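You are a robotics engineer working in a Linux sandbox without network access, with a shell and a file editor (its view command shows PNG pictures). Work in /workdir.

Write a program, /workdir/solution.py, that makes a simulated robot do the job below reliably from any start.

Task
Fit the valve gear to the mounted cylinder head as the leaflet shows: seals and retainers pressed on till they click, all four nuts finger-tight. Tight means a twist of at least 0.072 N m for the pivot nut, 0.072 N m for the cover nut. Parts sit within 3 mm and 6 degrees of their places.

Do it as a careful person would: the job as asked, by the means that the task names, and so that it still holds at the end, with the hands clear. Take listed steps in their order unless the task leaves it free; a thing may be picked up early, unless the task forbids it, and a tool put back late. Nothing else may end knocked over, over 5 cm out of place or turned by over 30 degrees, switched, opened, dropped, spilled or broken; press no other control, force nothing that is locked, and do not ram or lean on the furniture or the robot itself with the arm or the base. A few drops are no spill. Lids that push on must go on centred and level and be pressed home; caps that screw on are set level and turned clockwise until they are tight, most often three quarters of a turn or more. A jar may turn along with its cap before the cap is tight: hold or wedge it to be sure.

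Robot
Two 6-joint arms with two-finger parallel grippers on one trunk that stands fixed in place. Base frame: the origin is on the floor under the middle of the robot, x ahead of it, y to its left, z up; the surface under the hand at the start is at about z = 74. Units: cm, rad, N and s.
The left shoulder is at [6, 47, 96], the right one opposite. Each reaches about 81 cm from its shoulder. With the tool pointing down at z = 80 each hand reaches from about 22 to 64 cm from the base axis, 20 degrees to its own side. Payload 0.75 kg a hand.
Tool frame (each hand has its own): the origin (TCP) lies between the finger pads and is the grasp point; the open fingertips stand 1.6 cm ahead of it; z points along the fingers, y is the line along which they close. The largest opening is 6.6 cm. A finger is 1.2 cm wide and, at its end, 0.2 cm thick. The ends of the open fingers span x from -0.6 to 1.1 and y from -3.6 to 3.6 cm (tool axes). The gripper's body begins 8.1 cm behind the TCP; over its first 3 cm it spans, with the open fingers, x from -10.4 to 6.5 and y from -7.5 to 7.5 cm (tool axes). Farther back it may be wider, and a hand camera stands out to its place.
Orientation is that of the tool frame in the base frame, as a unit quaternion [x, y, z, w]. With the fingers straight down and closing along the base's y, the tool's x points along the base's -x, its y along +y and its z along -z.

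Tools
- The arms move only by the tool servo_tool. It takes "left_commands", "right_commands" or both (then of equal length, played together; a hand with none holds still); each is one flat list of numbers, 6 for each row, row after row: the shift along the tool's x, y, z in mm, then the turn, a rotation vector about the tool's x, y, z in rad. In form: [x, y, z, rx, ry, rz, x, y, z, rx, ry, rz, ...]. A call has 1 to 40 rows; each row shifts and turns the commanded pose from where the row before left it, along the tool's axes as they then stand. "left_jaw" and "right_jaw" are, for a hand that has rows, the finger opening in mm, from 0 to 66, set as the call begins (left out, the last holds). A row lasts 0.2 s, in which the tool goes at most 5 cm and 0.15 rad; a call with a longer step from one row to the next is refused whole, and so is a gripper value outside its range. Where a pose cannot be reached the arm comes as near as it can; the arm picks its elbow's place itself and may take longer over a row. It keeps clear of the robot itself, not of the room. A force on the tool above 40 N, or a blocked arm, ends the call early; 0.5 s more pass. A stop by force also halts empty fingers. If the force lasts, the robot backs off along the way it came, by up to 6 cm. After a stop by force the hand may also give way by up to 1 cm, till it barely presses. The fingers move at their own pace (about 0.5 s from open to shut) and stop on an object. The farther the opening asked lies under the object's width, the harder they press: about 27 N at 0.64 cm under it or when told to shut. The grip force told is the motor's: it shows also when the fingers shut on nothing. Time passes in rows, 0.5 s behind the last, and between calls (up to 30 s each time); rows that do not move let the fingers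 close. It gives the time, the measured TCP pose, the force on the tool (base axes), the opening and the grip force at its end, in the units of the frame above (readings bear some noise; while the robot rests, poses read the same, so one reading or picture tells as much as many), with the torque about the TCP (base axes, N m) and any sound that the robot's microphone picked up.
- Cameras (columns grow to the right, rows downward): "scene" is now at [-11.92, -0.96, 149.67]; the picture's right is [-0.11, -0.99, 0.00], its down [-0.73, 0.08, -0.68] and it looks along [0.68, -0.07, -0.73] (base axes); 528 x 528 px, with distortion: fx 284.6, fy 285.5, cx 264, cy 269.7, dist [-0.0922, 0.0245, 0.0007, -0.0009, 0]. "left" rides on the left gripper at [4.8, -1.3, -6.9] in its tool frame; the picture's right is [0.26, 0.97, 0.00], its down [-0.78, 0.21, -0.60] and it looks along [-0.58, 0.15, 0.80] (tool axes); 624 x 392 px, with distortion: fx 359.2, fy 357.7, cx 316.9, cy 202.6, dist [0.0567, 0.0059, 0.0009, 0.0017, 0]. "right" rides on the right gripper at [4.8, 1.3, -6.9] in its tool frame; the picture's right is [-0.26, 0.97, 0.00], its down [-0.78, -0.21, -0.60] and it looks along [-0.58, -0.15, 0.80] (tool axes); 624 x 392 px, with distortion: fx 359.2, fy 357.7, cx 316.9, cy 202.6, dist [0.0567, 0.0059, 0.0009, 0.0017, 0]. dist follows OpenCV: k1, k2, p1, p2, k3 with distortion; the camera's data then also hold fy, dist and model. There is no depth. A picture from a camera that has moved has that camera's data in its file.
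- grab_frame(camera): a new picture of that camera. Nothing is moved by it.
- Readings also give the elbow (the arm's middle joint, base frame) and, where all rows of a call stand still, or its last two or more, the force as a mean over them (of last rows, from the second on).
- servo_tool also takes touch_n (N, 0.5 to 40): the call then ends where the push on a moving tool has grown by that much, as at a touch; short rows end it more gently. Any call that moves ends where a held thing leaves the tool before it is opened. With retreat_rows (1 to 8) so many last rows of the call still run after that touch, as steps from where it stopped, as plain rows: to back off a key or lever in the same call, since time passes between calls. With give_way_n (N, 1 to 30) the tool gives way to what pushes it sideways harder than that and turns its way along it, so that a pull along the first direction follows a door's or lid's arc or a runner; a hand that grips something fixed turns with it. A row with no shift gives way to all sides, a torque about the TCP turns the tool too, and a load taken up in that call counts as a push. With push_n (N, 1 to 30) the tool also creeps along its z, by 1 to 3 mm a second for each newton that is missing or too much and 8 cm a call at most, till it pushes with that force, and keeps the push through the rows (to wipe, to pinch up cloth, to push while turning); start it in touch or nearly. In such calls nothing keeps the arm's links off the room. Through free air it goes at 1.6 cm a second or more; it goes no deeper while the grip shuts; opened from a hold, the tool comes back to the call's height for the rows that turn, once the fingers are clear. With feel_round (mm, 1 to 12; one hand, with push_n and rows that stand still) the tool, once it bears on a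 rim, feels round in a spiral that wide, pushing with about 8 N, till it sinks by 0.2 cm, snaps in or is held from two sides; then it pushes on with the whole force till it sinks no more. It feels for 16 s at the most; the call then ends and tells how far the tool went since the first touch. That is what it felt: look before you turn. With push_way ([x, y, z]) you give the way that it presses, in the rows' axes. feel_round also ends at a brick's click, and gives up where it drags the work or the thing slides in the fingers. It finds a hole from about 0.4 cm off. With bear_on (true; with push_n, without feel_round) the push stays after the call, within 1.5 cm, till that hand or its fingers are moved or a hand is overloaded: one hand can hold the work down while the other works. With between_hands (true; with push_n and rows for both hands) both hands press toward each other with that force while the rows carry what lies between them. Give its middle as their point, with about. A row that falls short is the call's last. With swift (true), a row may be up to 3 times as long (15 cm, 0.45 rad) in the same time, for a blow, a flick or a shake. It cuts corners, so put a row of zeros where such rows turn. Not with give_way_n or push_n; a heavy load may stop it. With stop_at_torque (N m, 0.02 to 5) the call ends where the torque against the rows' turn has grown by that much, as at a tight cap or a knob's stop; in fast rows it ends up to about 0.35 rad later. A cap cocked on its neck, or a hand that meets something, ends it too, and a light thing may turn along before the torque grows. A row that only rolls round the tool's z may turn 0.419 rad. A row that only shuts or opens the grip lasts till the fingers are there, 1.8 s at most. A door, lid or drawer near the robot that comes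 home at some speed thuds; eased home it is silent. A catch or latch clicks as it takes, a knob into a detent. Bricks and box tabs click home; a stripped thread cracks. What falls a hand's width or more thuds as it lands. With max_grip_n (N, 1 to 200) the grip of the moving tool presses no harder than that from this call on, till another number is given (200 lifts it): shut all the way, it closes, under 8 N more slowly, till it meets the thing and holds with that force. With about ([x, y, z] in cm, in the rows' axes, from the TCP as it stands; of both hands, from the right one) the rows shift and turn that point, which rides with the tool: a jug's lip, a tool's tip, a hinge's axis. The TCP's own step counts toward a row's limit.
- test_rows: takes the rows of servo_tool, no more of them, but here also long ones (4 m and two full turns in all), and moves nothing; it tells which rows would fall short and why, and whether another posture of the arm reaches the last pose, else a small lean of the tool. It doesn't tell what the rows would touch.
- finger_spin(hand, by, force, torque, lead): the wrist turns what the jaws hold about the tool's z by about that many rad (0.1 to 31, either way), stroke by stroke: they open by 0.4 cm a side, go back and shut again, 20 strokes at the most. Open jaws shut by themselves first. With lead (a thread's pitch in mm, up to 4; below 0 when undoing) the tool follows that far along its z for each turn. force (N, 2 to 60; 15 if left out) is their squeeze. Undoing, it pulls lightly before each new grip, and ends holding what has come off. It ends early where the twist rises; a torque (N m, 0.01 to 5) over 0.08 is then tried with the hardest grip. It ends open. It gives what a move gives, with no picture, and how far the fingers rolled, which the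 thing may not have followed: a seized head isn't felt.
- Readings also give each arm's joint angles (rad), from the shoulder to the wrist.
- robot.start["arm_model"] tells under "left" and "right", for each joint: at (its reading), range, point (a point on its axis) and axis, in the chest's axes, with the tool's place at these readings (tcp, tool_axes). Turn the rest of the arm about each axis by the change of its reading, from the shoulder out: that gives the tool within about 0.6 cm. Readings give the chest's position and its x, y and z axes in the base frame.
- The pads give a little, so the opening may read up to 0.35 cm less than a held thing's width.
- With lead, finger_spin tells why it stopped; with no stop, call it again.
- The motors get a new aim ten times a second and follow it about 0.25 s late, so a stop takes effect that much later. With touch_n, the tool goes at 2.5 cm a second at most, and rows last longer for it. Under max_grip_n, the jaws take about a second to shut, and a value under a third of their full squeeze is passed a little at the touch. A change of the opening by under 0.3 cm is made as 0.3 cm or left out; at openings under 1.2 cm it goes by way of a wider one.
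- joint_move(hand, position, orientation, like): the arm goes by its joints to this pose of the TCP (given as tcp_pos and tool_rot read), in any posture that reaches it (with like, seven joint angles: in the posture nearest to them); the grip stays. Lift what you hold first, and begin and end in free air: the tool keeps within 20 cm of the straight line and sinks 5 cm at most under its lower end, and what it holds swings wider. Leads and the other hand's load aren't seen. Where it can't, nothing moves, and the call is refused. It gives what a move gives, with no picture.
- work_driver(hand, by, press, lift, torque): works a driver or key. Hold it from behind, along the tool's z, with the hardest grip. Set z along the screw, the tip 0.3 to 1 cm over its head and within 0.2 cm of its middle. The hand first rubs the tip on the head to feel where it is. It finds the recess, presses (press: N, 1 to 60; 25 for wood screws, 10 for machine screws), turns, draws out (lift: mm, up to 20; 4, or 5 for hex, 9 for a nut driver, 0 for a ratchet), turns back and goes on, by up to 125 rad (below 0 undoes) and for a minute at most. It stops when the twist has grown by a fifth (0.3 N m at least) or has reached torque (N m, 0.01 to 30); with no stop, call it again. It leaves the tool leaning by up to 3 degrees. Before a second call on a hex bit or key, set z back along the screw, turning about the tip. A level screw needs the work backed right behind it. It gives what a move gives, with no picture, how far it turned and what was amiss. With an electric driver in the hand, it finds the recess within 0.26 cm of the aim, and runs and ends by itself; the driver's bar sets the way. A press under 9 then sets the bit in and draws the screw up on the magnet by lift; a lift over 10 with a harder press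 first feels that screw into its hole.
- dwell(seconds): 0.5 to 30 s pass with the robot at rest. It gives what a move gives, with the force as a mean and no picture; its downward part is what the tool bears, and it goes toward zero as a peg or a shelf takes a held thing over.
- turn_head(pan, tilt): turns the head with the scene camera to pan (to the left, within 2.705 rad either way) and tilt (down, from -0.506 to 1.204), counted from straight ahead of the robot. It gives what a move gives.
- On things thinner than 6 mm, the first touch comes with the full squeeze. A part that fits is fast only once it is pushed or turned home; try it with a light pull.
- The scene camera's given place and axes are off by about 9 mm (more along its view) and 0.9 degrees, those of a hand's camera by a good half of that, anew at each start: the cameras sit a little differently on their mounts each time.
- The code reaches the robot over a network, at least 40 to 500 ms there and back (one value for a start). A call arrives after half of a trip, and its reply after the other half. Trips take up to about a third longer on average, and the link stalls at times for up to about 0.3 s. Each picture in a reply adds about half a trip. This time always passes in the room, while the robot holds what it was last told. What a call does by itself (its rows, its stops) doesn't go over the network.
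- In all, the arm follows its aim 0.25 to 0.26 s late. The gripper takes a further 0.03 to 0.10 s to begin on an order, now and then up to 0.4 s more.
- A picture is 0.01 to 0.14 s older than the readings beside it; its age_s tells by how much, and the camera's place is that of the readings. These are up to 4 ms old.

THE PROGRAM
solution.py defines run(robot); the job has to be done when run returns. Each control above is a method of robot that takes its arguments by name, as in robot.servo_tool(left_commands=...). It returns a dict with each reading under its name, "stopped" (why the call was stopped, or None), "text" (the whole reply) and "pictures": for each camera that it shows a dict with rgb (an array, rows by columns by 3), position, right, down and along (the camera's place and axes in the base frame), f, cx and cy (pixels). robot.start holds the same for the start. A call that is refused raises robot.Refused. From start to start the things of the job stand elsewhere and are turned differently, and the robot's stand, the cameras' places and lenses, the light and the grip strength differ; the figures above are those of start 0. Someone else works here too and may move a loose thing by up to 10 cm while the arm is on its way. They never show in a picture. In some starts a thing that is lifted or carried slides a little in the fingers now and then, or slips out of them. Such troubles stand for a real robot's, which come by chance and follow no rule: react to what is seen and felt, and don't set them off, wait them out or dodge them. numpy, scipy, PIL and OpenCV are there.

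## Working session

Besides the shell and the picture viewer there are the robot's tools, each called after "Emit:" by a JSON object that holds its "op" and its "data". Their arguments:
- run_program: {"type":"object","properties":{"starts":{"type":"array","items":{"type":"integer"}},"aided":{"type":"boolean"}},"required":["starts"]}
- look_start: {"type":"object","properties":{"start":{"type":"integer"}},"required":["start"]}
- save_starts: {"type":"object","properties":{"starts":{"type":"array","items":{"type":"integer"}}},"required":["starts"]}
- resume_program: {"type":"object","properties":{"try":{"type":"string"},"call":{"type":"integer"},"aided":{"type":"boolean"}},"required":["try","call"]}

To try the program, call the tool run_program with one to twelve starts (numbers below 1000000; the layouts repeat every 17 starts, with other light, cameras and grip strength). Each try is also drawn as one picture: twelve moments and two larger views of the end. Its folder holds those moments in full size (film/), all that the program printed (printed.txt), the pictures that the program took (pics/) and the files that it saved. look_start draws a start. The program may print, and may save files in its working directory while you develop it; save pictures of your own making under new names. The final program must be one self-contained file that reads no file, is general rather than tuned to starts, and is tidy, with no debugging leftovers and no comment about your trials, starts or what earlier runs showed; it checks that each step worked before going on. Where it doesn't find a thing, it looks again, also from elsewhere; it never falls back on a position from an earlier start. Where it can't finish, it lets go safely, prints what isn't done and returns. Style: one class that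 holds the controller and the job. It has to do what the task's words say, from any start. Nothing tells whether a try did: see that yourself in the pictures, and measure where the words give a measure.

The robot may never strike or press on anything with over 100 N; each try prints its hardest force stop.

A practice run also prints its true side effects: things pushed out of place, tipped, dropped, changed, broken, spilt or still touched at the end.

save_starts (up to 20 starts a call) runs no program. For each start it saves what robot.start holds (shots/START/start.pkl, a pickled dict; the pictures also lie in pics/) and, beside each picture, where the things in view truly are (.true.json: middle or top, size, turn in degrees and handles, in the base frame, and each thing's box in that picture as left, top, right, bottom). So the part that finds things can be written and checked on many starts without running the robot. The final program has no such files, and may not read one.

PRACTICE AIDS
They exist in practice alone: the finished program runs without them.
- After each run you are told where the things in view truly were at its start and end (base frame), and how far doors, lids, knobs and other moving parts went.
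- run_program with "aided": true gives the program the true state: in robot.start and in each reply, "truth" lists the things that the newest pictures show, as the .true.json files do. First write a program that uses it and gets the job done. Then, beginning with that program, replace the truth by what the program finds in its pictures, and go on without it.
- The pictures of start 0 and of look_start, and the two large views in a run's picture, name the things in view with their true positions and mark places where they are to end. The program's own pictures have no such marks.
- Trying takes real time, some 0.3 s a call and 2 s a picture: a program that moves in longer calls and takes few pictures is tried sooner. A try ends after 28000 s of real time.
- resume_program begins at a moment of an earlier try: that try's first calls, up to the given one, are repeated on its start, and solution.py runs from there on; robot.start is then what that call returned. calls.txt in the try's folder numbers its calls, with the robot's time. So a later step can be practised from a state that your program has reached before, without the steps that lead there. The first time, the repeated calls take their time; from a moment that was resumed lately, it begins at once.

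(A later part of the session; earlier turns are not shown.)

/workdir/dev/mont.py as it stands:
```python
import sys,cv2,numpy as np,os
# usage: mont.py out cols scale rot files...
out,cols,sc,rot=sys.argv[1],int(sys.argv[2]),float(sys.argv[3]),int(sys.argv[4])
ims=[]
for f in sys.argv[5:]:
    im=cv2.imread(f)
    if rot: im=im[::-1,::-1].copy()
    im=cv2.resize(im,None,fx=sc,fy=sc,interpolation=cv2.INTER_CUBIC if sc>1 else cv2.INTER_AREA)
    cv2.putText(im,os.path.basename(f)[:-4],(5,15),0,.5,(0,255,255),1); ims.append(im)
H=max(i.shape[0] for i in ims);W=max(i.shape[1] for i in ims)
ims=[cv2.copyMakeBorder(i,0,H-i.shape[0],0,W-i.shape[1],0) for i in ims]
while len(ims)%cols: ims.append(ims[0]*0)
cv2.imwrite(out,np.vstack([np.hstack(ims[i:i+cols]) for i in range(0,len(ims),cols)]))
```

Emit:
{"op": "run_program", "data": {"starts": [0]}}

```text
start 0: the program ran to its end; ended at 141 s after 124 calls; force stops 0; side effects: none; picture: runs/004_start0/film.png
truly, at the start (base frame, cm): valve spring middle [29.8, 29.0, 75.5], turned 35.0 degrees; push rod middle [35.5, 21.0, 79.8], turned -90.0 degrees; rocker arm middle [25.1, -30.4, 74.5], turned 128.0 degrees; valve spring middle [39.3, -17.7, 75.5], turned -2.0 degrees; push rod middle [35.5, 17.0, 79.8], turned -90.0 degrees; rocker arm middle [32.1, -10.5, 74.5], turned -69.0 degrees; guide plate middle [32.9, -32.7, 74.8], turned 180.0 degrees; cork gasket middle [47.6, -27.0, 74.6], turned -92.0 degrees; rocker cover middle [45.6, 18.8, 77.5], turned 89.0 degrees; stem seal middle [36.9, 26.8, 74.4], turned 13.0 degrees; spring retainer middle [30.5, 2.7, 74.4], turned -173.0 degrees; spring retainer middle [24.7, -36.7, 74.4], turned -62.0 degrees; pivot nut middle [51.7, 8.1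, 74.6], turned 44.0 degrees; pivot nut middle [30.3, 20.6, 74.6], turned -176.0 degrees; cover nut middle [55.9, -16.1, 74.5], turned -88.0 degrees; cover nut middle [40.4, 7.4, 74.5], turned 50.0 degrees
truly, at the end (base frame, cm): valve spring middle [29.8, 29.0, 75.5], turned 35.0 degrees; push rod middle [35.5, 21.0, 79.8], turned -90.0 degrees; rocker arm middle [25.1, -30.4, 74.5], turned 128.0 degrees; valve spring middle [39.3, -17.7, 75.5], turned -2.0 degrees; push rod middle [35.5, 17.0, 79.8], turned -90.0 degrees; rocker arm middle [32.1, -10.5, 74.5], turned -69.0 degrees; guide plate middle [32.9, -32.7, 74.8], turned 180.0 degrees; cork gasket middle [47.6, -27.0, 74.6], turned -92.0 degrees; rocker cover middle [45.6, 18.8, 77.5], turned 89.0 degrees; spring retainer middle [30.5, 2.7, 74.4], turned -173.0 degrees; spring retainer middle [24.7, -36.7, 74.4], turned -62.0 degrees; pivot nut middle [51.7, 8.1, 74.6], turned 44.0 degrees; pivot nut middle [30.3, 20.6, 74.6], turned -176.0 degrees; cover nut middle [55.9, -16.1, 74.5], turned -88.0 degrees; cover nut middle [40.4, 7.4, 74.5], turned 50.0 degrees; valve gear leaflet middle [71.3, 3.8, 87.3], turned -93.0 degrees
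] moved [0.18 0.18 0.14] [ 0.77 -0.62  0.06] at [46.19 -2.63 98.07] None 120.5 F [4.5, 5.0, 0.4] w 6.59
rel right [0, 0, -1] moved [-0.02 -0.02 -0.73] [ 0.24 -0.29  0.03] at [46.17 -2.65 97.34] None 121.6 F [4.0, 4.4, 2.0] w 6.59
rel right [0, 0, -1] moved [-0.03 -0.02 -0.53] [ 0.34 -0.25  0.07] at [46.14 -2.67 96.81] None 122.6 F [3.0, 3.6, 1.6] w 6.59
rel right [0, 0, 1] moved [-0.08 -0.14  0.08] [-0.54  0.44 -0.11] at [46.06 -2.81 96.89] None 123.8 F [-4.3, -3.6, -2.9] w 6.59
rel right [0, 0, 0.1] moved [-0.02 -0.03  0.02] [-0.07  0.09  0.11] at [46.04 -2.84 96.91] None 124.8 F [-3.1, -3.9, -3.4] w 6.59
rel right [0, 0, 0.1] moved [-0.01 -0.02  0.02] [-0.06  0.13 -0.03] at [46.03 -2.86 96.93] None 125.8 F [-2.9, -3.8, -2.7] w 6.59
rel right [0, 0, 0.1] moved [0.   0.04 0.18] [0. 0. 0.] at [46.03 -2.82 97.11] None 126.8 F [-3.3, -3.6, -3.2] w 6.59
rel right [0, 0, 0.1] moved [0.   0.   0.04] [0. 0. 0.] at [46.03 -2.82 97.15] None 127.9 F [-1.3, -3.7, -2.7] w 6.59
rel right [0, 0, 0.1] moved [ 0.   -0.01  0.02] [-0.1  -0.04 -0.03] at [46.03 -2.83 97.17] None 128.9 F [-3.3, -3.0, -3.3] w 6.59
rel right [0, 0, 0.1] moved [ 0.   -0.01  0.05] [-0.04  0.1   0.01] at [46.03 -2.84 97.22] None 130.0 F [-3.3, -2.9, -3.1] w 6.59
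rel right [0, 0, 0.1] moved [ 0.01 -0.01  0.07] [ 0.04 -0.1  -0.01] at [46.04 -2.85 97.29] None 131.0 F [-2.4, -3.5, -2.5] w 6.59
rel right [0, 0, 0.1] moved [ 0.   -0.02  0.04] [-0.04  0.1   0.01] at [46.04 -2.87 97.33] None 132.1 F [-3.3, -2.6, -2.5] w 6.59
rel right [0, 0, -0.1] moved [0.04 0.03 0.07] [ 0.07 -0.09 -0.11] at [46.08 -2.84 97.4 ] None 133.2 F [-1.0, -2.3, -3.2] w 6.59
rel right [0, 0, -0.1] moved [0.02 0.01 0.05] [0.1  0.04 0.03] at [46.1  -2.83 97.45] None 134.2 F [-1.2, -1.6, -1.6] w 6.59
rel right [0, 0, -0.1] moved [ 0.   -0.01  0.04] [0. 0. 0.] at [46.1  -2.84 97.49] None 135.2 F [-0.7, -0.7, -0.4] w 6.59
rel right [0, 0, -0.1] moved [0.03 0.03 0.04] [ 0.04 -0.1  -0.01] at [46.13 -2.81 97.53] None 136.3 F [2.1, 2.0, 1.1] w 6.59
rel right [0, 0, -0.1] moved [0.02 0.01 0.01] [ 0.06 -0.13  0.03] at [46.15 -2.8  97.54] None 137.3 F [1.3, 1.0, 0.9] w 6.59
rel right [0, 0, -0.1] moved [0.03 0.04 0.04] [ 0.17 -0.05 -0.08] at [46.18 -2.76 97.58] None 138.3 F [3.2, 1.7, 0.7] w 6.59
rel right [0, 0, -0.1] moved [0.01 0.03 0.  ] [ 0.04 -0.1  -0.01] at [46.19 -2.73 97.58] None 139.3 F [2.5, 2.8, 1.8] w 6.59
rel right [0, 0, -0.1] moved [0.03 0.03 0.02] [ 0.2  -0.19  0.05] at [46.22 -2.7  97.6 ] None 140.4 F [3.3, 2.7, 2.1] w 6.59
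```

```bash
cd /workdir; R=$(ls -d runs/* | tail -1); echo $R; cat $R/printed.txt; ls $R/pics/*.png; python3 dev/mont.py dev/a.png 2 1.4 1 $(ls $R/pics/*_left.png | sed -n 2,7p)
```

```text
runs/004_start0
go right [ 25. -35. 110.] reach 40.8 err [0.26 0.24 0.01] [-0.23  0.34 -0.11] None 1.7 F [3.6, 3.7, 4.1] w 6.59
go left [ 52.   8. 100.] reach 53.3 err [-0.27 -0.02  0.77] [-0.59  0.02 -0.11] None 4.3 F [-0.8, -1.9, 2.7] w 6.59
go left [ 58.   8. 100.] reach 55.8 err [-0.02  0.17 -0.67] [0.44 0.53 0.36] None 6.2 F [-6.4, 6.3, -0.6] w 6.59
go left [58.  9. 94.] reach 53.5 err [ 0.26 -0.37  0.57] [-0.27 -0.59 -0.28] None 8.2 F [0.4, -1.3, 2.3] w 6.59
go left [ 58.   2. 100.] reach 59.1 err [ 0.15  0.53 -0.37] [ 0.43 -0.02  0.01] None 10.1 F [-6.9, 8.6, -2.3] w 6.59
go left [58.  2. 94.] reach 57.7 err [ 0.18 -0.15  0.37] [-0.28 -0.06  0.46] None 12.1 F [0.8, 0.2, 1.9] w 6.59
go left [58.  6. 90.] reach 54.8 err [-0.48 -0.06 -2.82] [ 1.87  1.6  -0.46] None 14.2 F [6.9, -8.0, -1.8] w 6.59
go left [40.84  2.66 99.  ] reach 55.9 err [0.22 0.39 0.  ] [-0.07 -0.39  0.18] None 17.2 F [0.4, 0.5, -3.0] w 6.59
go left [42.26  1.24 95.  ] reach 56.3 err [-0.2   0.01  2.22] [-1.43 -1.09 -0.18] None 18.9 F [-6.0, 6.6, -1.7] w 6.59
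go left [42.96  0.54 93.  ] reach 53.2 err [ 0.06 -0.15 -2.18] [ 1.6   1.35 -0.19] None 20.8 F [5.5, -7.7, 0.1] w 6.59
go left [40.84  2.66 91.  ] reach 46.4 err [0.16 0.07 0.16] [ 0.01 -0.11  0.29] None 22.6 F [5.0, -6.0, -1.4] w 6.59
go left [38.01  5.49 90.  ] reach 42.4 err [ 0.01 -0.07  0.16] [-0.19 -0.3   0.24] None 24.4 F [3.6, -6.1, -1.2] w 6.59
go left [43.76  4.52 94.  ] reach 53.3 err [-0.48 -0.03  1.58] [-1.79 -1.31 -0.22] None 26.8 F [-6.1, 5.6, -1.5] w 6.59
go left [44.76  6.85 91.  ] reach 48.1 err [ 0.06 -0.24 -0.92] [ 0.91  1.11 -0.8 ] None 28.7 F [4.2, -3.6, -0.1] w 6.59
go left [36.65 -1.26 93.  ] reach 55.1 err [0.22 0.38 0.99] [-0.88 -0.74  0.07] None 32.2 F [-4.1, 7.9, -1.2] w 6.59
go left [36.65 -1.26 90.  ] reach 51.2 err [ 0.23 -0.17 -0.62] [0.6  0.29 0.92] None 34.1 F [1.5, -3.6, 1.1] w 6.59
go left [ 30.   5. 100.] reach 54.0 err [-0.26  0.03 -0.62] [ 0.4  -0.24 -0.4 ] None 38.1 F [-2.1, 1.9, -1.4] w 6.59
go left [ 28.   0. 125.] reach 71.4 err [  1.23   3.13 -13.82] [-0.73 -0.73 -0.49] None 40.2 F [-0.9, 1.9, -2.1] w 6.59
go left [ 25.  35. 110.] reach 40.8 err [-0.18 -0.32 -0.06] [-0.23  0.34 -0.34] None 44.4 F [3.4, -2.8, 2.4] w 6.59
go right [40.84 -8.66 99.  ] reach 53.4 err [-0.4  -0.17  0.01] [-0.51  0.22  0.08] None 47.4 F [-5.0, -6.6, -2.1] w 6.59
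go right [42.26 -7.24 95.  ] reach 53.7 err [-0.07  0.28  0.11] [-0.03 -0.08  0.2 ] None 49.1 F [-6.4, -7.4, -1.6] w 6.59
go right [42.96 -6.54 93.  ] reach 48.8 err [ 0.2   0.3  -1.66] [-1.18  1.5   0.33] None 51.1 F [6.4, 7.6, -0.2] w 6.59
go right [40.84 -8.66 91.  ] reach 41.9 err [ 0.44 -0.06  0.16] [ 0.2  -0.53 -0.4 ] None 52.8 F [6.5, 5.9, -1.3] w 6.59
go right [ 38.01 -11.49  90.  ] reach 37.8 err [0.05 0.05 0.17] [ 0.35 -0.12 -0.16] None 54.5 F [4.9, 5.2, -1.5] w 6.59
go right [ 43.76 -10.52  94.  ] reach 50.9 err [-0.71 -0.09  1.28] [ 1.09 -0.97  0.26] None 57.1 F [-7.2, -5.4, -2.0] w 6.59
go right [ 44.76 -12.85  91.  ] reach 44.8 err [ 0.34  0.2  -0.57] [-0.47  0.35  0.4 ] None 59.2 F [4.5, 2.7, 1.4] w 6.59
go right [36.65 -4.74 93.  ] reach 51.3 err [-0.05 -0.46  0.64] [ 0.39 -0.66 -0.23] None 62.8 F [-4.5, -7.0, -0.9] w 6.59
go right [36.65 -4.74 90.  ] reach 45.9 err [ 0.16  0.2  -0.85] [-0.83  0.86 -0.74] None 64.8 F [2.6, 5.5, 0.4] w 6.59
go right [32.71 -5.43 84.  ] reach 42.7 err [0.15 0.1  0.8 ] [ 0.88 -0.59  0.37] None 66.7 F [1.0, 1.6, 0.7] w 6.59
go right [ 35. -10.  98.] reach 45.3 err [-0.4  -0.24 -1.88] [-1.74  0.95  0.19] None 69.3 F [-1.5, -0.9, -3.4] w 6.59
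go right [46. -3. 96.] reach 50.7 err [-0.27 -0.16  1.86] [ 1.16 -0.72  0.13] None 71.1 F [-5.6, -5.7, -1.4] w 6.59
rel right [1, 0, 0] moved [1.15 0.34 0.16] [ 0.41 -0.34 -0.05] at [46.88 -2.82 98.02] None 72.2 F [-6.6, -7.3, -1.7] w 6.59
rel right [1, 0, 0] moved [ 1.01 -0.1  -0.03] [0. 0. 0.] at [47.89 -2.92 97.99] None 73.2 F [-7.4, -6.1, -1.7] w 6.59
rel right [-1, 0, 0] moved [-0.47  0.09 -0.68] [-0.44  0.49 -0.08] at [47.42 -2.83 97.31] None 74.2 F [5.0, 4.1, 1.9] w 6.59
rel right [-1, 0, 0] moved [-0.98  0.06 -1.32] [-1.07  0.97  0.07] at [46.44 -2.77 95.99] None 75.3 F [7.1, 8.3, -1.0] w 6.59
rel right [-1, 0, 0] moved [-1.03  0.    0.07] [ 0.07 -0.09 -0.11] at [45.41 -2.77 96.06] None 76.3 F [6.5, 7.0, 0.4] w 6.59
rel right [1, 0, 0] moved [ 0.52 -0.09  0.69] [ 0.51 -0.46  0.21] at [45.93 -2.86 96.75] None 77.4 F [-4.2, -3.8, -1.9] w 6.59
rel right [0.1, 0, 0] moved [0.14 0.03 0.29] [ 0.27 -0.28 -0.07] at [46.07 -2.83 97.04] None 78.4 F [-2.9, -3.4, -2.6] w 6.59
rel right [0.1, 0, 0] moved [0.04 0.03 0.08] [0. 0. 0.] at [46.11 -2.8  97.12] None 79.5 F [-4.0, -3.3, -2.1] w 6.59
rel right [0.1, 0, 0] moved [ 0.12 -0.01  0.19] [ 0.06 -0.13  0.03] at [46.23 -2.81 97.31] None 80.5 F [-5.2, -4.3, -2.2] w 6.59
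rel right [0.1, 0, 0] moved [0.02 0.01 0.05] [ 0.14 -0.06  0.02] at [46.25 -2.8  97.36] None 81.6 F [-4.0, -5.8, -2.2] w 6.59
rel right [0.1, 0, 0] moved [ 0.1  -0.02  0.18] [ 0.04 -0.1  -0.01] at [46.35 -2.82 97.54] None 82.6 F [-5.5, -4.7, -2.2] w 6.59
rel right [0.1, 0, 0] moved [0.14 0.   0.13] [ 0.13  0.06 -0.07] at [46.49 -2.82 97.67] None 83.7 F [-5.8, -6.7, -1.5] w 6.59
rel right [0.1, 0, 0] moved [ 0.08 -0.03  0.19] [ 0.04 -0.1  -0.01] at [46.57 -2.85 97.86] None 84.7 F [-5.5, -5.1, -2.4] w 6.59
rel right [0.1, 0, 0] moved [0.12 0.02 0.19] [ 0.2  -0.19  0.05] at [46.69 -2.83 98.05] None 85.8 F [-5.5, -6.6, -2.4] w 6.59
rel right [-0.1, 0, 0] moved [0.03 0.01 0.02] [0. 0. 0.] at [46.72 -2.82 98.07] None 86.8 F [-3.0, -3.6, 0.5] w 6.59
rel right [-0.1, 0, 0] moved [0.01 0.01 0.  ] [0. 0. 0.] at [46.73 -2.81 98.07] None 87.9 F [-3.3, -3.3, 0.6] w 6.59
rel right [-0.1, 0, 0] moved [0.01 0.01 0.  ] [-0.04  0.1   0.01] at [46.74 -2.8  98.07] None 89.0 F [-0.3, -0.6, 1.6] w 6.59
rel right [-0.1, 0, 0] moved [-0.03  0.02 -0.02] [ 0.07 -0.09 -0.11] at [46.71 -2.78 98.05] None 90.1 F [1.7, 2.5, 1.6] w 6.59
rel right [-0.1, 0, 0] moved [-0.09 -0.03 -0.2 ] [-0.2   0.19 -0.05] at [46.62 -2.81 97.85] None 91.2 F [4.2, 3.6, 2.4] w 6.59
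rel right [-0.1, 0, 0] moved [-0.04 -0.03 -0.14] [-0.07  0.09  0.11] at [46.58 -2.84 97.71] None 92.2 F [3.8, 4.0, 2.2] w 6.59
rel right [-0.1, 0, 0] moved [-0.21  0.04 -0.17] [-0.16  0.09 -0.06] at [46.37 -2.8  97.54] None 93.2 F [3.1, 3.4, 1.7] w 6.59
rel right [-0.1, 0, 0] moved [-0.02  0.   -0.03] [-0.09 -0.07  0.01] at [46.35 -2.8  97.51] None 94.3 F [4.1, 4.3, 1.8] w 6.59
rel right [0, 1, 0] moved [-0.34  0.76  0.61] [ 0.66 -0.36  0.  ] at [46.01 -2.04 98.12] None 95.4 F [-5.4, -7.0, -1.4] w 6.59
rel right [0, 1, 0] moved [ 0.11  0.93 -0.04] [0. 0. 0.] at [46.12 -1.11 98.08] None 96.4 F [-5.9, -8.0, -2.7] w 6.59
rel right [0, -1, 0] moved [-0.02 -0.48 -0.89] [-0.79  0.58  0.08] at [46.1  -1.59 97.19] None 97.5 F [3.9, 5.2, 1.8] w 6.59
rel right [0, -1, 0] moved [-0.04 -0.9  -1.14] [-0.95  0.78 -0.06] at [46.06 -2.49 96.05] None 98.5 F [6.3, 8.3, 0.1] w 6.59
rel right [0, -1, 0] moved [ 0.03 -1.07  0.06] [ 0.3  -0.15  0.08] at [46.09 -3.56 96.11] None 99.6 F [6.9, 7.6, 0.4] w 6.59
rel right [0, 1, 0] moved [0.05 0.54 1.01] [ 0.76 -0.59  0.02] at [46.14 -3.02 97.12] None 100.6 F [-3.3, -4.2, -2.8] w 6.59
rel right [0, 0.1, 0] moved [-0.03  0.14  0.17] [-0.03 -0.13 -0.15] at [46.11 -2.88 97.29] None 101.6 F [-4.4, -5.3, -1.8] w 6.59
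rel right [0, 0.1, 0] moved [0.03 0.08 0.16] [ 0.2  -0.19  0.05] at [46.14 -2.8  97.45] None 102.7 F [-4.3, -5.7, -2.6] w 6.59
rel right [0, 0.1, 0] moved [-0.02  0.15  0.16] [ 0.13  0.06 -0.07] at [46.12 -2.65 97.61] None 103.8 F [-5.1, -4.8, -2.2] w 6.59
rel right [0, 0.1, 0] moved [0.02 0.04 0.15] [ 0.04 -0.1  -0.01] at [46.14 -2.61 97.76] None 104.8 F [-5.2, -6.0, -2.8] w 6.59
rel right [0, 0.1, 0] moved [0.03 0.11 0.25] [ 0.2  -0.19  0.05] at [46.17 -2.5  98.01] None 105.8 F [-5.9, -6.1, -1.7] w 6.59
rel right [0, 0.1, 0] moved [-0.03  0.08  0.01] [ 0.04 -0.1  -0.01] at [46.14 -2.42 98.02] None 107.0 F [-5.0, -5.3, -1.0] w 6.59
rel right [0, 0.1, 0] moved [0.08 0.12 0.02] [0. 0. 0.] at [46.22 -2.3  98.04] None 108.0 F [-6.4, -7.4, -3.1] w 6.59
rel right [0, 0.1, 0] moved [-0.08  0.08  0.01] [0. 0. 0.] at [46.14 -2.22 98.05] None 109.1 F [-6.9, -7.4, -2.3] w 6.59
rel right [0, -0.1, 0] moved [0.01 0.02 0.02] [0. 0. 0.] at [46.15 -2.2  98.07] None 110.2 F [-5.3, -6.8, -1.3] w 6.59
rel right [0, -0.1, 0] moved [0.   0.02 0.02] [0. 0. 0.] at [46.15 -2.18 98.09] None 111.2 F [-2.5, -3.9, -0.7] w 6.59
rel right [0, -0.1, 0] moved [ 0.01  0.   -0.01] [0. 0. 0.] at [46.16 -2.18 98.08] None 112.2 F [-0.3, 0.7, 0.6] w 6.59
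rel right [0, -0.1, 0] moved [-0.01  0.   -0.03] [-0.04  0.1   0.01] at [46.15 -2.18 98.05] None 113.3 F [1.4, 2.3, 1.8] w 6.59
rel right [0, -0.1, 0] moved [-0.03 -0.08 -0.13] [-0.18  0.04  0.08] at [46.12 -2.26 97.92] None 114.3 F [2.2, 4.3, 2.0] w 6.59
rel right [0, -0.1, 0] moved [ 0.05 -0.05 -0.04] [0. 0. 0.] at [46.17 -2.31 97.88] None 115.3 F [2.7, 4.2, 1.7] w 6.59
rel right [0, -0.1, 0] moved [-0.04 -0.16 -0.36] [-0.2   0.19 -0.05] at [46.13 -2.47 97.52] None 116.3 F [4.2, 3.1, 1.2] w 6.59
rel right [0, -0.1, 0] moved [ 0.07 -0.09 -0.06] [-0.14  0.06 -0.02] at [46.2  -2.56 97.46] None 117.4 F [4.1, 4.5, 1.8] w 6.59
rel right [0, 0, 1] moved [-0.19 -0.23 -0.12] [-0.74  0.75  0.09] at [46.01 -2.79 97.34] None 118.5 F [-2.8, -2.2, -3.8] w 6.59
rel right [0, 0, 1] moved [ 0.   -0.02  0.59] [-0.34  0.25 -0.06] at [46.01 -2.81 97.93] None 119.5 F [-2.2, -1.1, -4.4] w 6.59
rel right [0, 0, -1] moved [0.18 0.18 0.14] [ 0.77 -0.62  0.06] at [46.19 -2.63 98.07] None 120.5 F [4.5, 5.0, 0.4] w 6.59
rel right [0, 0, -1] moved [-0.02 -0.02 -0.73] [ 0.24 -0.29  0.03] at [46.17 -2.65 97.34] None 121.6 F [4.0, 4.4, 2.0] w 6.59
rel right [0, 0, -1] moved [-0.03 -0.02 -0.53] [ 0.34 -0.25  0.07] at [46.14 -2.67 96.81] None 122.6 F [3.0, 3.6, 1.6] w 6.59
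rel right [0, 0, 1] moved [-0.08 -0.14  0.08] [-0.54  0.44 -0.11] at [46.06 -2.81 96.89] None 123.8 F [-4.3, -3.6, -2.9] w 6.59
rel right [0, 0, 0.1] moved [-0.02 -0.03  0.02] [-0.07  0.09  0.11] at [46.04 -2.84 96.91] None 124.8 F [-3.1, -3.9, -3.4] w 6.59
rel right [0, 0, 0.1] moved [-0.01 -0.02  0.02] [-0.06  0.13 -0.03] at [46.03 -2.86 96.93] None 125.8 F [-2.9, -3.8, -2.7] w 6.59
rel right [0, 0, 0.1] moved [0.   0.04 0.18] [0. 0. 0.] at [46.03 -2.82 97.11] None 126.8 F [-3.3, -3.6, -3.2] w 6.59
rel right [0, 0, 0.1] moved [0.   0.   0.04] [0. 0. 0.] at [46.03 -2.82 97.15] None 127.9 F [-1.3, -3.7, -2.7] w 6.59
rel right [0, 0, 0.1] moved [ 0.   -0.01  0.02] [-0.1  -0.04 -0.03] at [46.03 -2.83 97.17] None 128.9 F [-3.3, -3.0, -3.3] w 6.59
rel right [0, 0, 0.1] moved [ 0.   -0.01  0.05] [-0.04  0.1   0.01] at [46.03 -2.84 97.22] None 130.0 F [-3.3, -2.9, -3.1] w 6.59
rel right [0, 0, 0.1] moved [ 0.01 -0.01  0.07] [ 0.04 -0.1  -0.01] at [46.04 -2.85 97.29] None 131.0 F [-2.4, -3.5, -2.5] w 6.59
rel right [0, 0, 0.1] moved [ 0.   -0.02  0.04] [-0.04  0.1   0.01] at [46.04 -2.87 97.33] None 132.1 F [-3.3, -2.6, -2.5] w 6.59
rel right [0, 0, -0.1] moved [0.04 0.03 0.07] [ 0.07 -0.09 -0.11] at [46.08 -2.84 97.4 ] None 133.2 F [-1.0, -2.3, -3.2] w 6.59
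rel right [0, 0, -0.1] moved [0.02 0.01 0.05] [0.1  0.04 0.03] at [46.1  -2.83 97.45] None 134.2 F [-1.2, -1.6, -1.6] w 6.59
rel right [0, 0, -0.1] moved [ 0.   -0.01  0.04] [0. 0. 0.] at [46.1  -2.84 97.49] None 135.2 F [-0.7, -0.7, -0.4] w 6.59
rel right [0, 0, -0.1] moved [0.03 0.03 0.04] [ 0.04 -0.1  -0.01] at [46.13 -2.81 97.53] None 136.3 F [2.1, 2.0, 1.1] w 6.59
rel right [0, 0, -0.1] moved [0.02 0.01 0.01] [ 0.06 -0.13  0.03] at [46.15 -2.8  97.54] None 137.3 F [1.3, 1.0, 0.9] w 6.59
rel right [0, 0, -0.1] moved [0.03 0.04 0.04] [ 0.17 -0.05 -0.08] at [46.18 -2.76 97.58] None 138.3 F [3.2, 1.7, 0.7] w 6.59
rel right [0, 0, -0.1] moved [0.01 0.03 0.  ] [ 0.04 -0.1  -0.01] at [46.19 -2.73 97.58] None 139.3 F [2.5, 2.8, 1.8] w 6.59
rel right [0, 0, -0.1] moved [0.03 0.03 0.02] [ 0.2  -0.19  0.05] at [46.22 -2.7  97.6 ] None 140.4 F [3.3, 2.7, 2.1] w 6.59
runs/004_start0/pics/000_left.png
runs/004_start0/pics/000_right.png
runs/004_start0/pics/000_scene.png
runs/004_start0/pics/003_left.png
runs/004_start0/pics/006_left.png
runs/004_start0/pics/008_left.png
runs/004_start0/pics/010_left.png
runs/004_start0/pics/013_left.png
runs/004_start0/pics/015_left.png
runs/004_start0/pics/018_left.png
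runs/004_start0/pics/020_left.png
runs/004_start0/pics/022_left.png
runs/004_start0/pics/025_left.png
runs/004_start0/pics/027_left.png
runs/004_start0/pics/029_left.png
runs/004_start0/pics/032_left.png
runs/004_start0/pics/034_left.png
runs/004_start0/pics/037_left.png
runs/004_start0/pics/039_scene.png
runs/004_start0/pics/041_scene.png
runs/004_start0/pics/045_right.png
runs/004_start0/pics/047_right.png
runs/004_start0/pics/049_right.png
runs/004_start0/pics/052_right.png
runs/004_start0/pics/054_right.png
runs/004_start0/pics/056_right.png
runs/004_start0/pics/059_right.png
runs/004_start0/pics/061_right.png
runs/004_start0/pics/064_right.png
runs/004_start0/pics/066_right.png
```

View /workdir/dev/a.png

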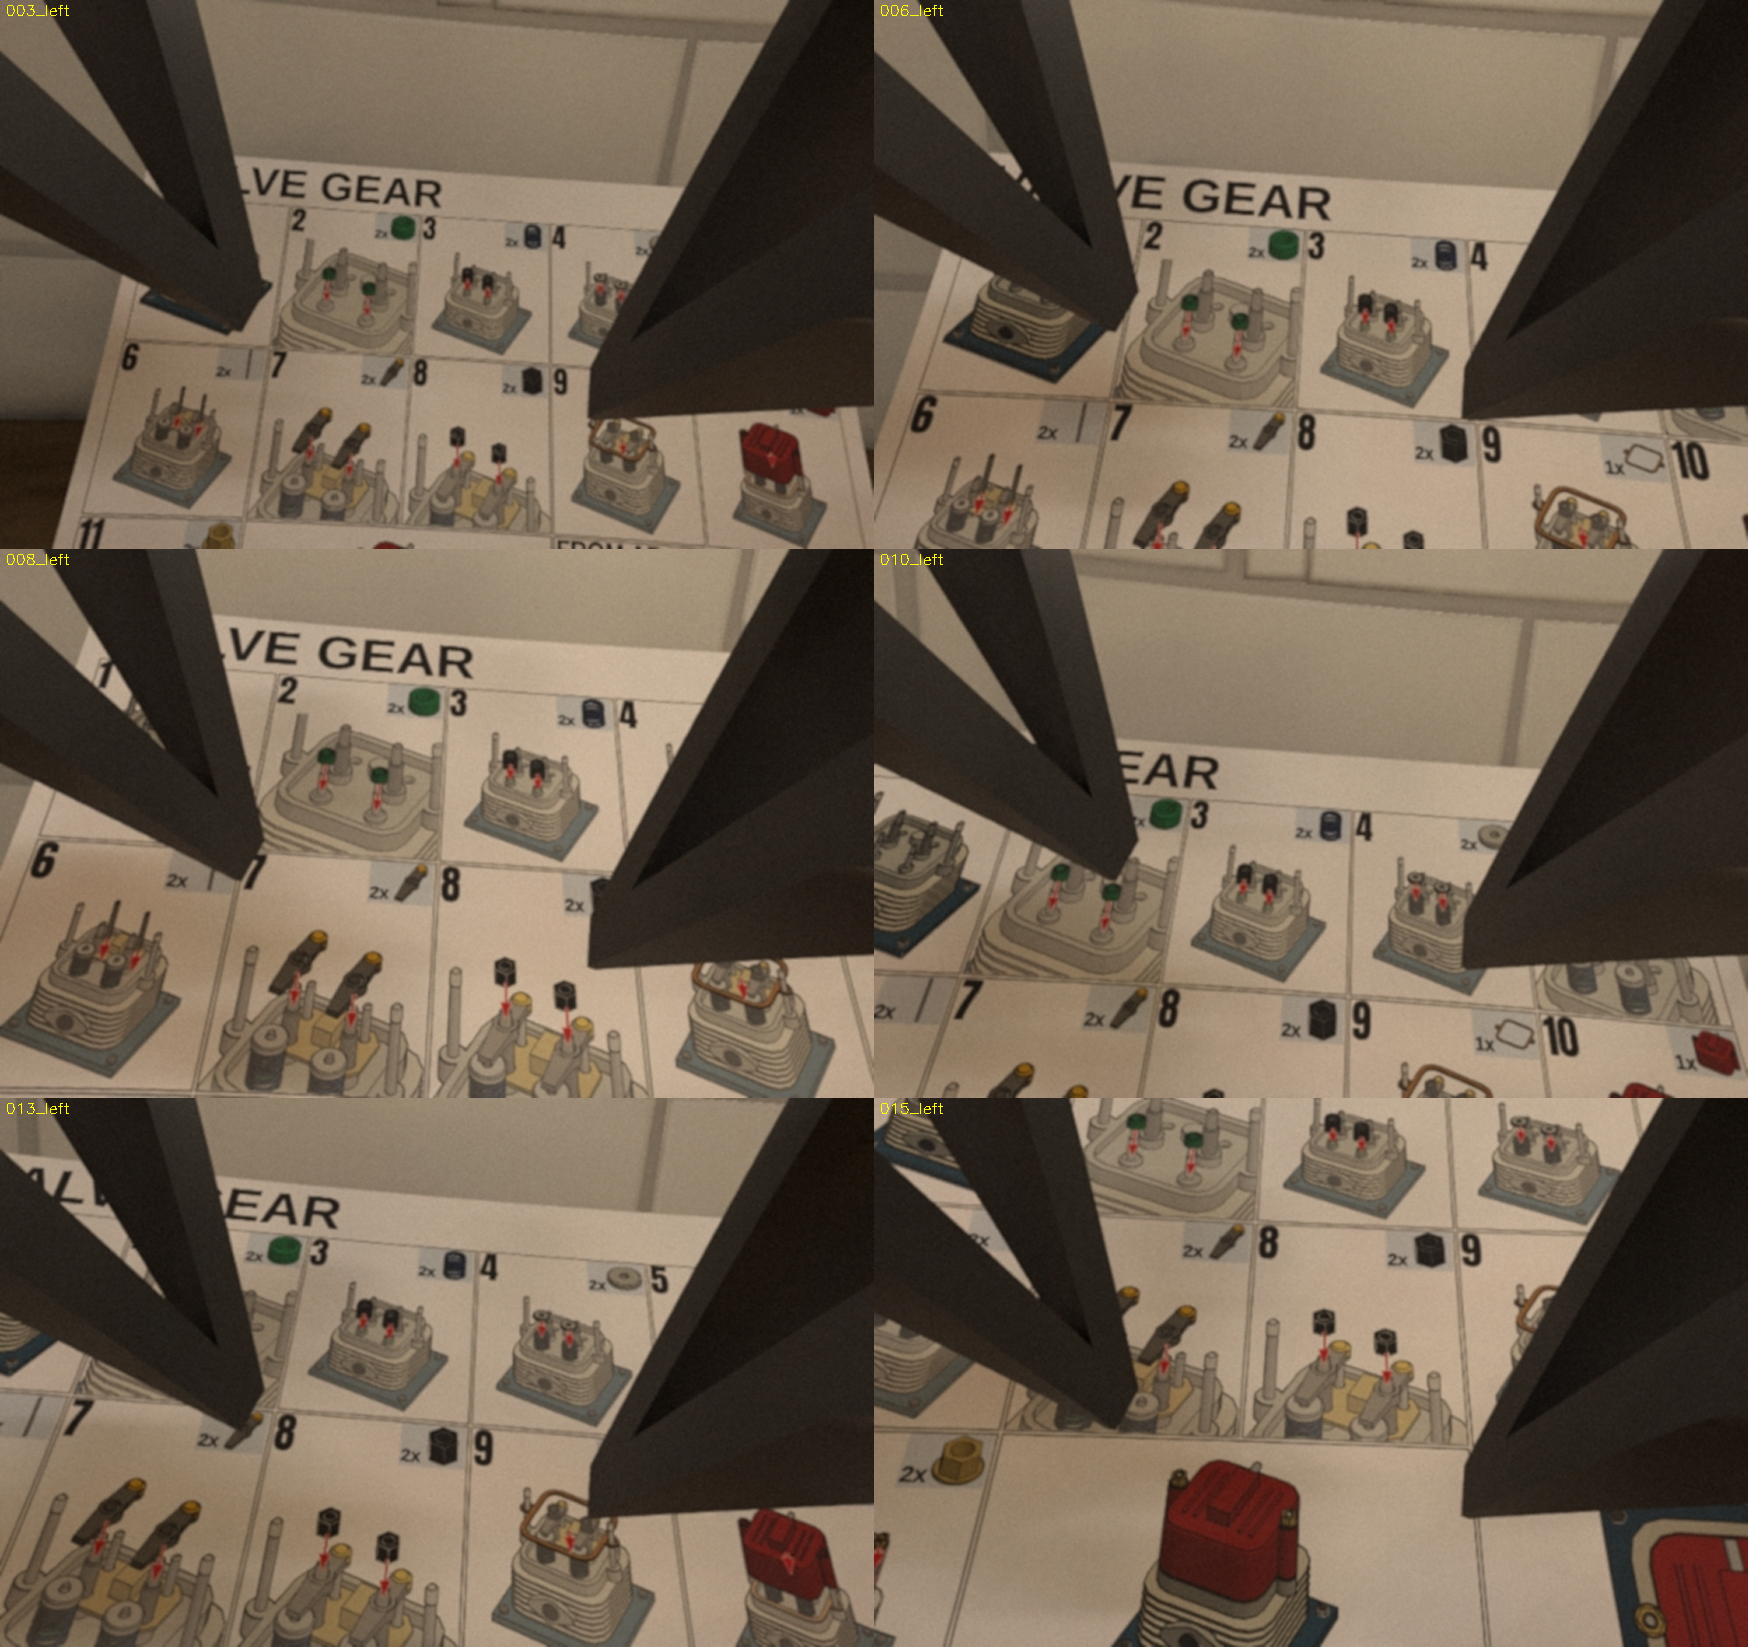

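```bash
cd /workdir; R=runs/004_start0; python3 dev/mont.py dev/a.png 3 1 1 $(ls $R/pics/*_left.png | sed -n 8,16p);python3 dev/mont.py dev/b.png 3 1 1 $(ls $R/pics/*_right.png | sed -n 2,11p) $R/pics/039_scene.png
```

```text
(no output)
```

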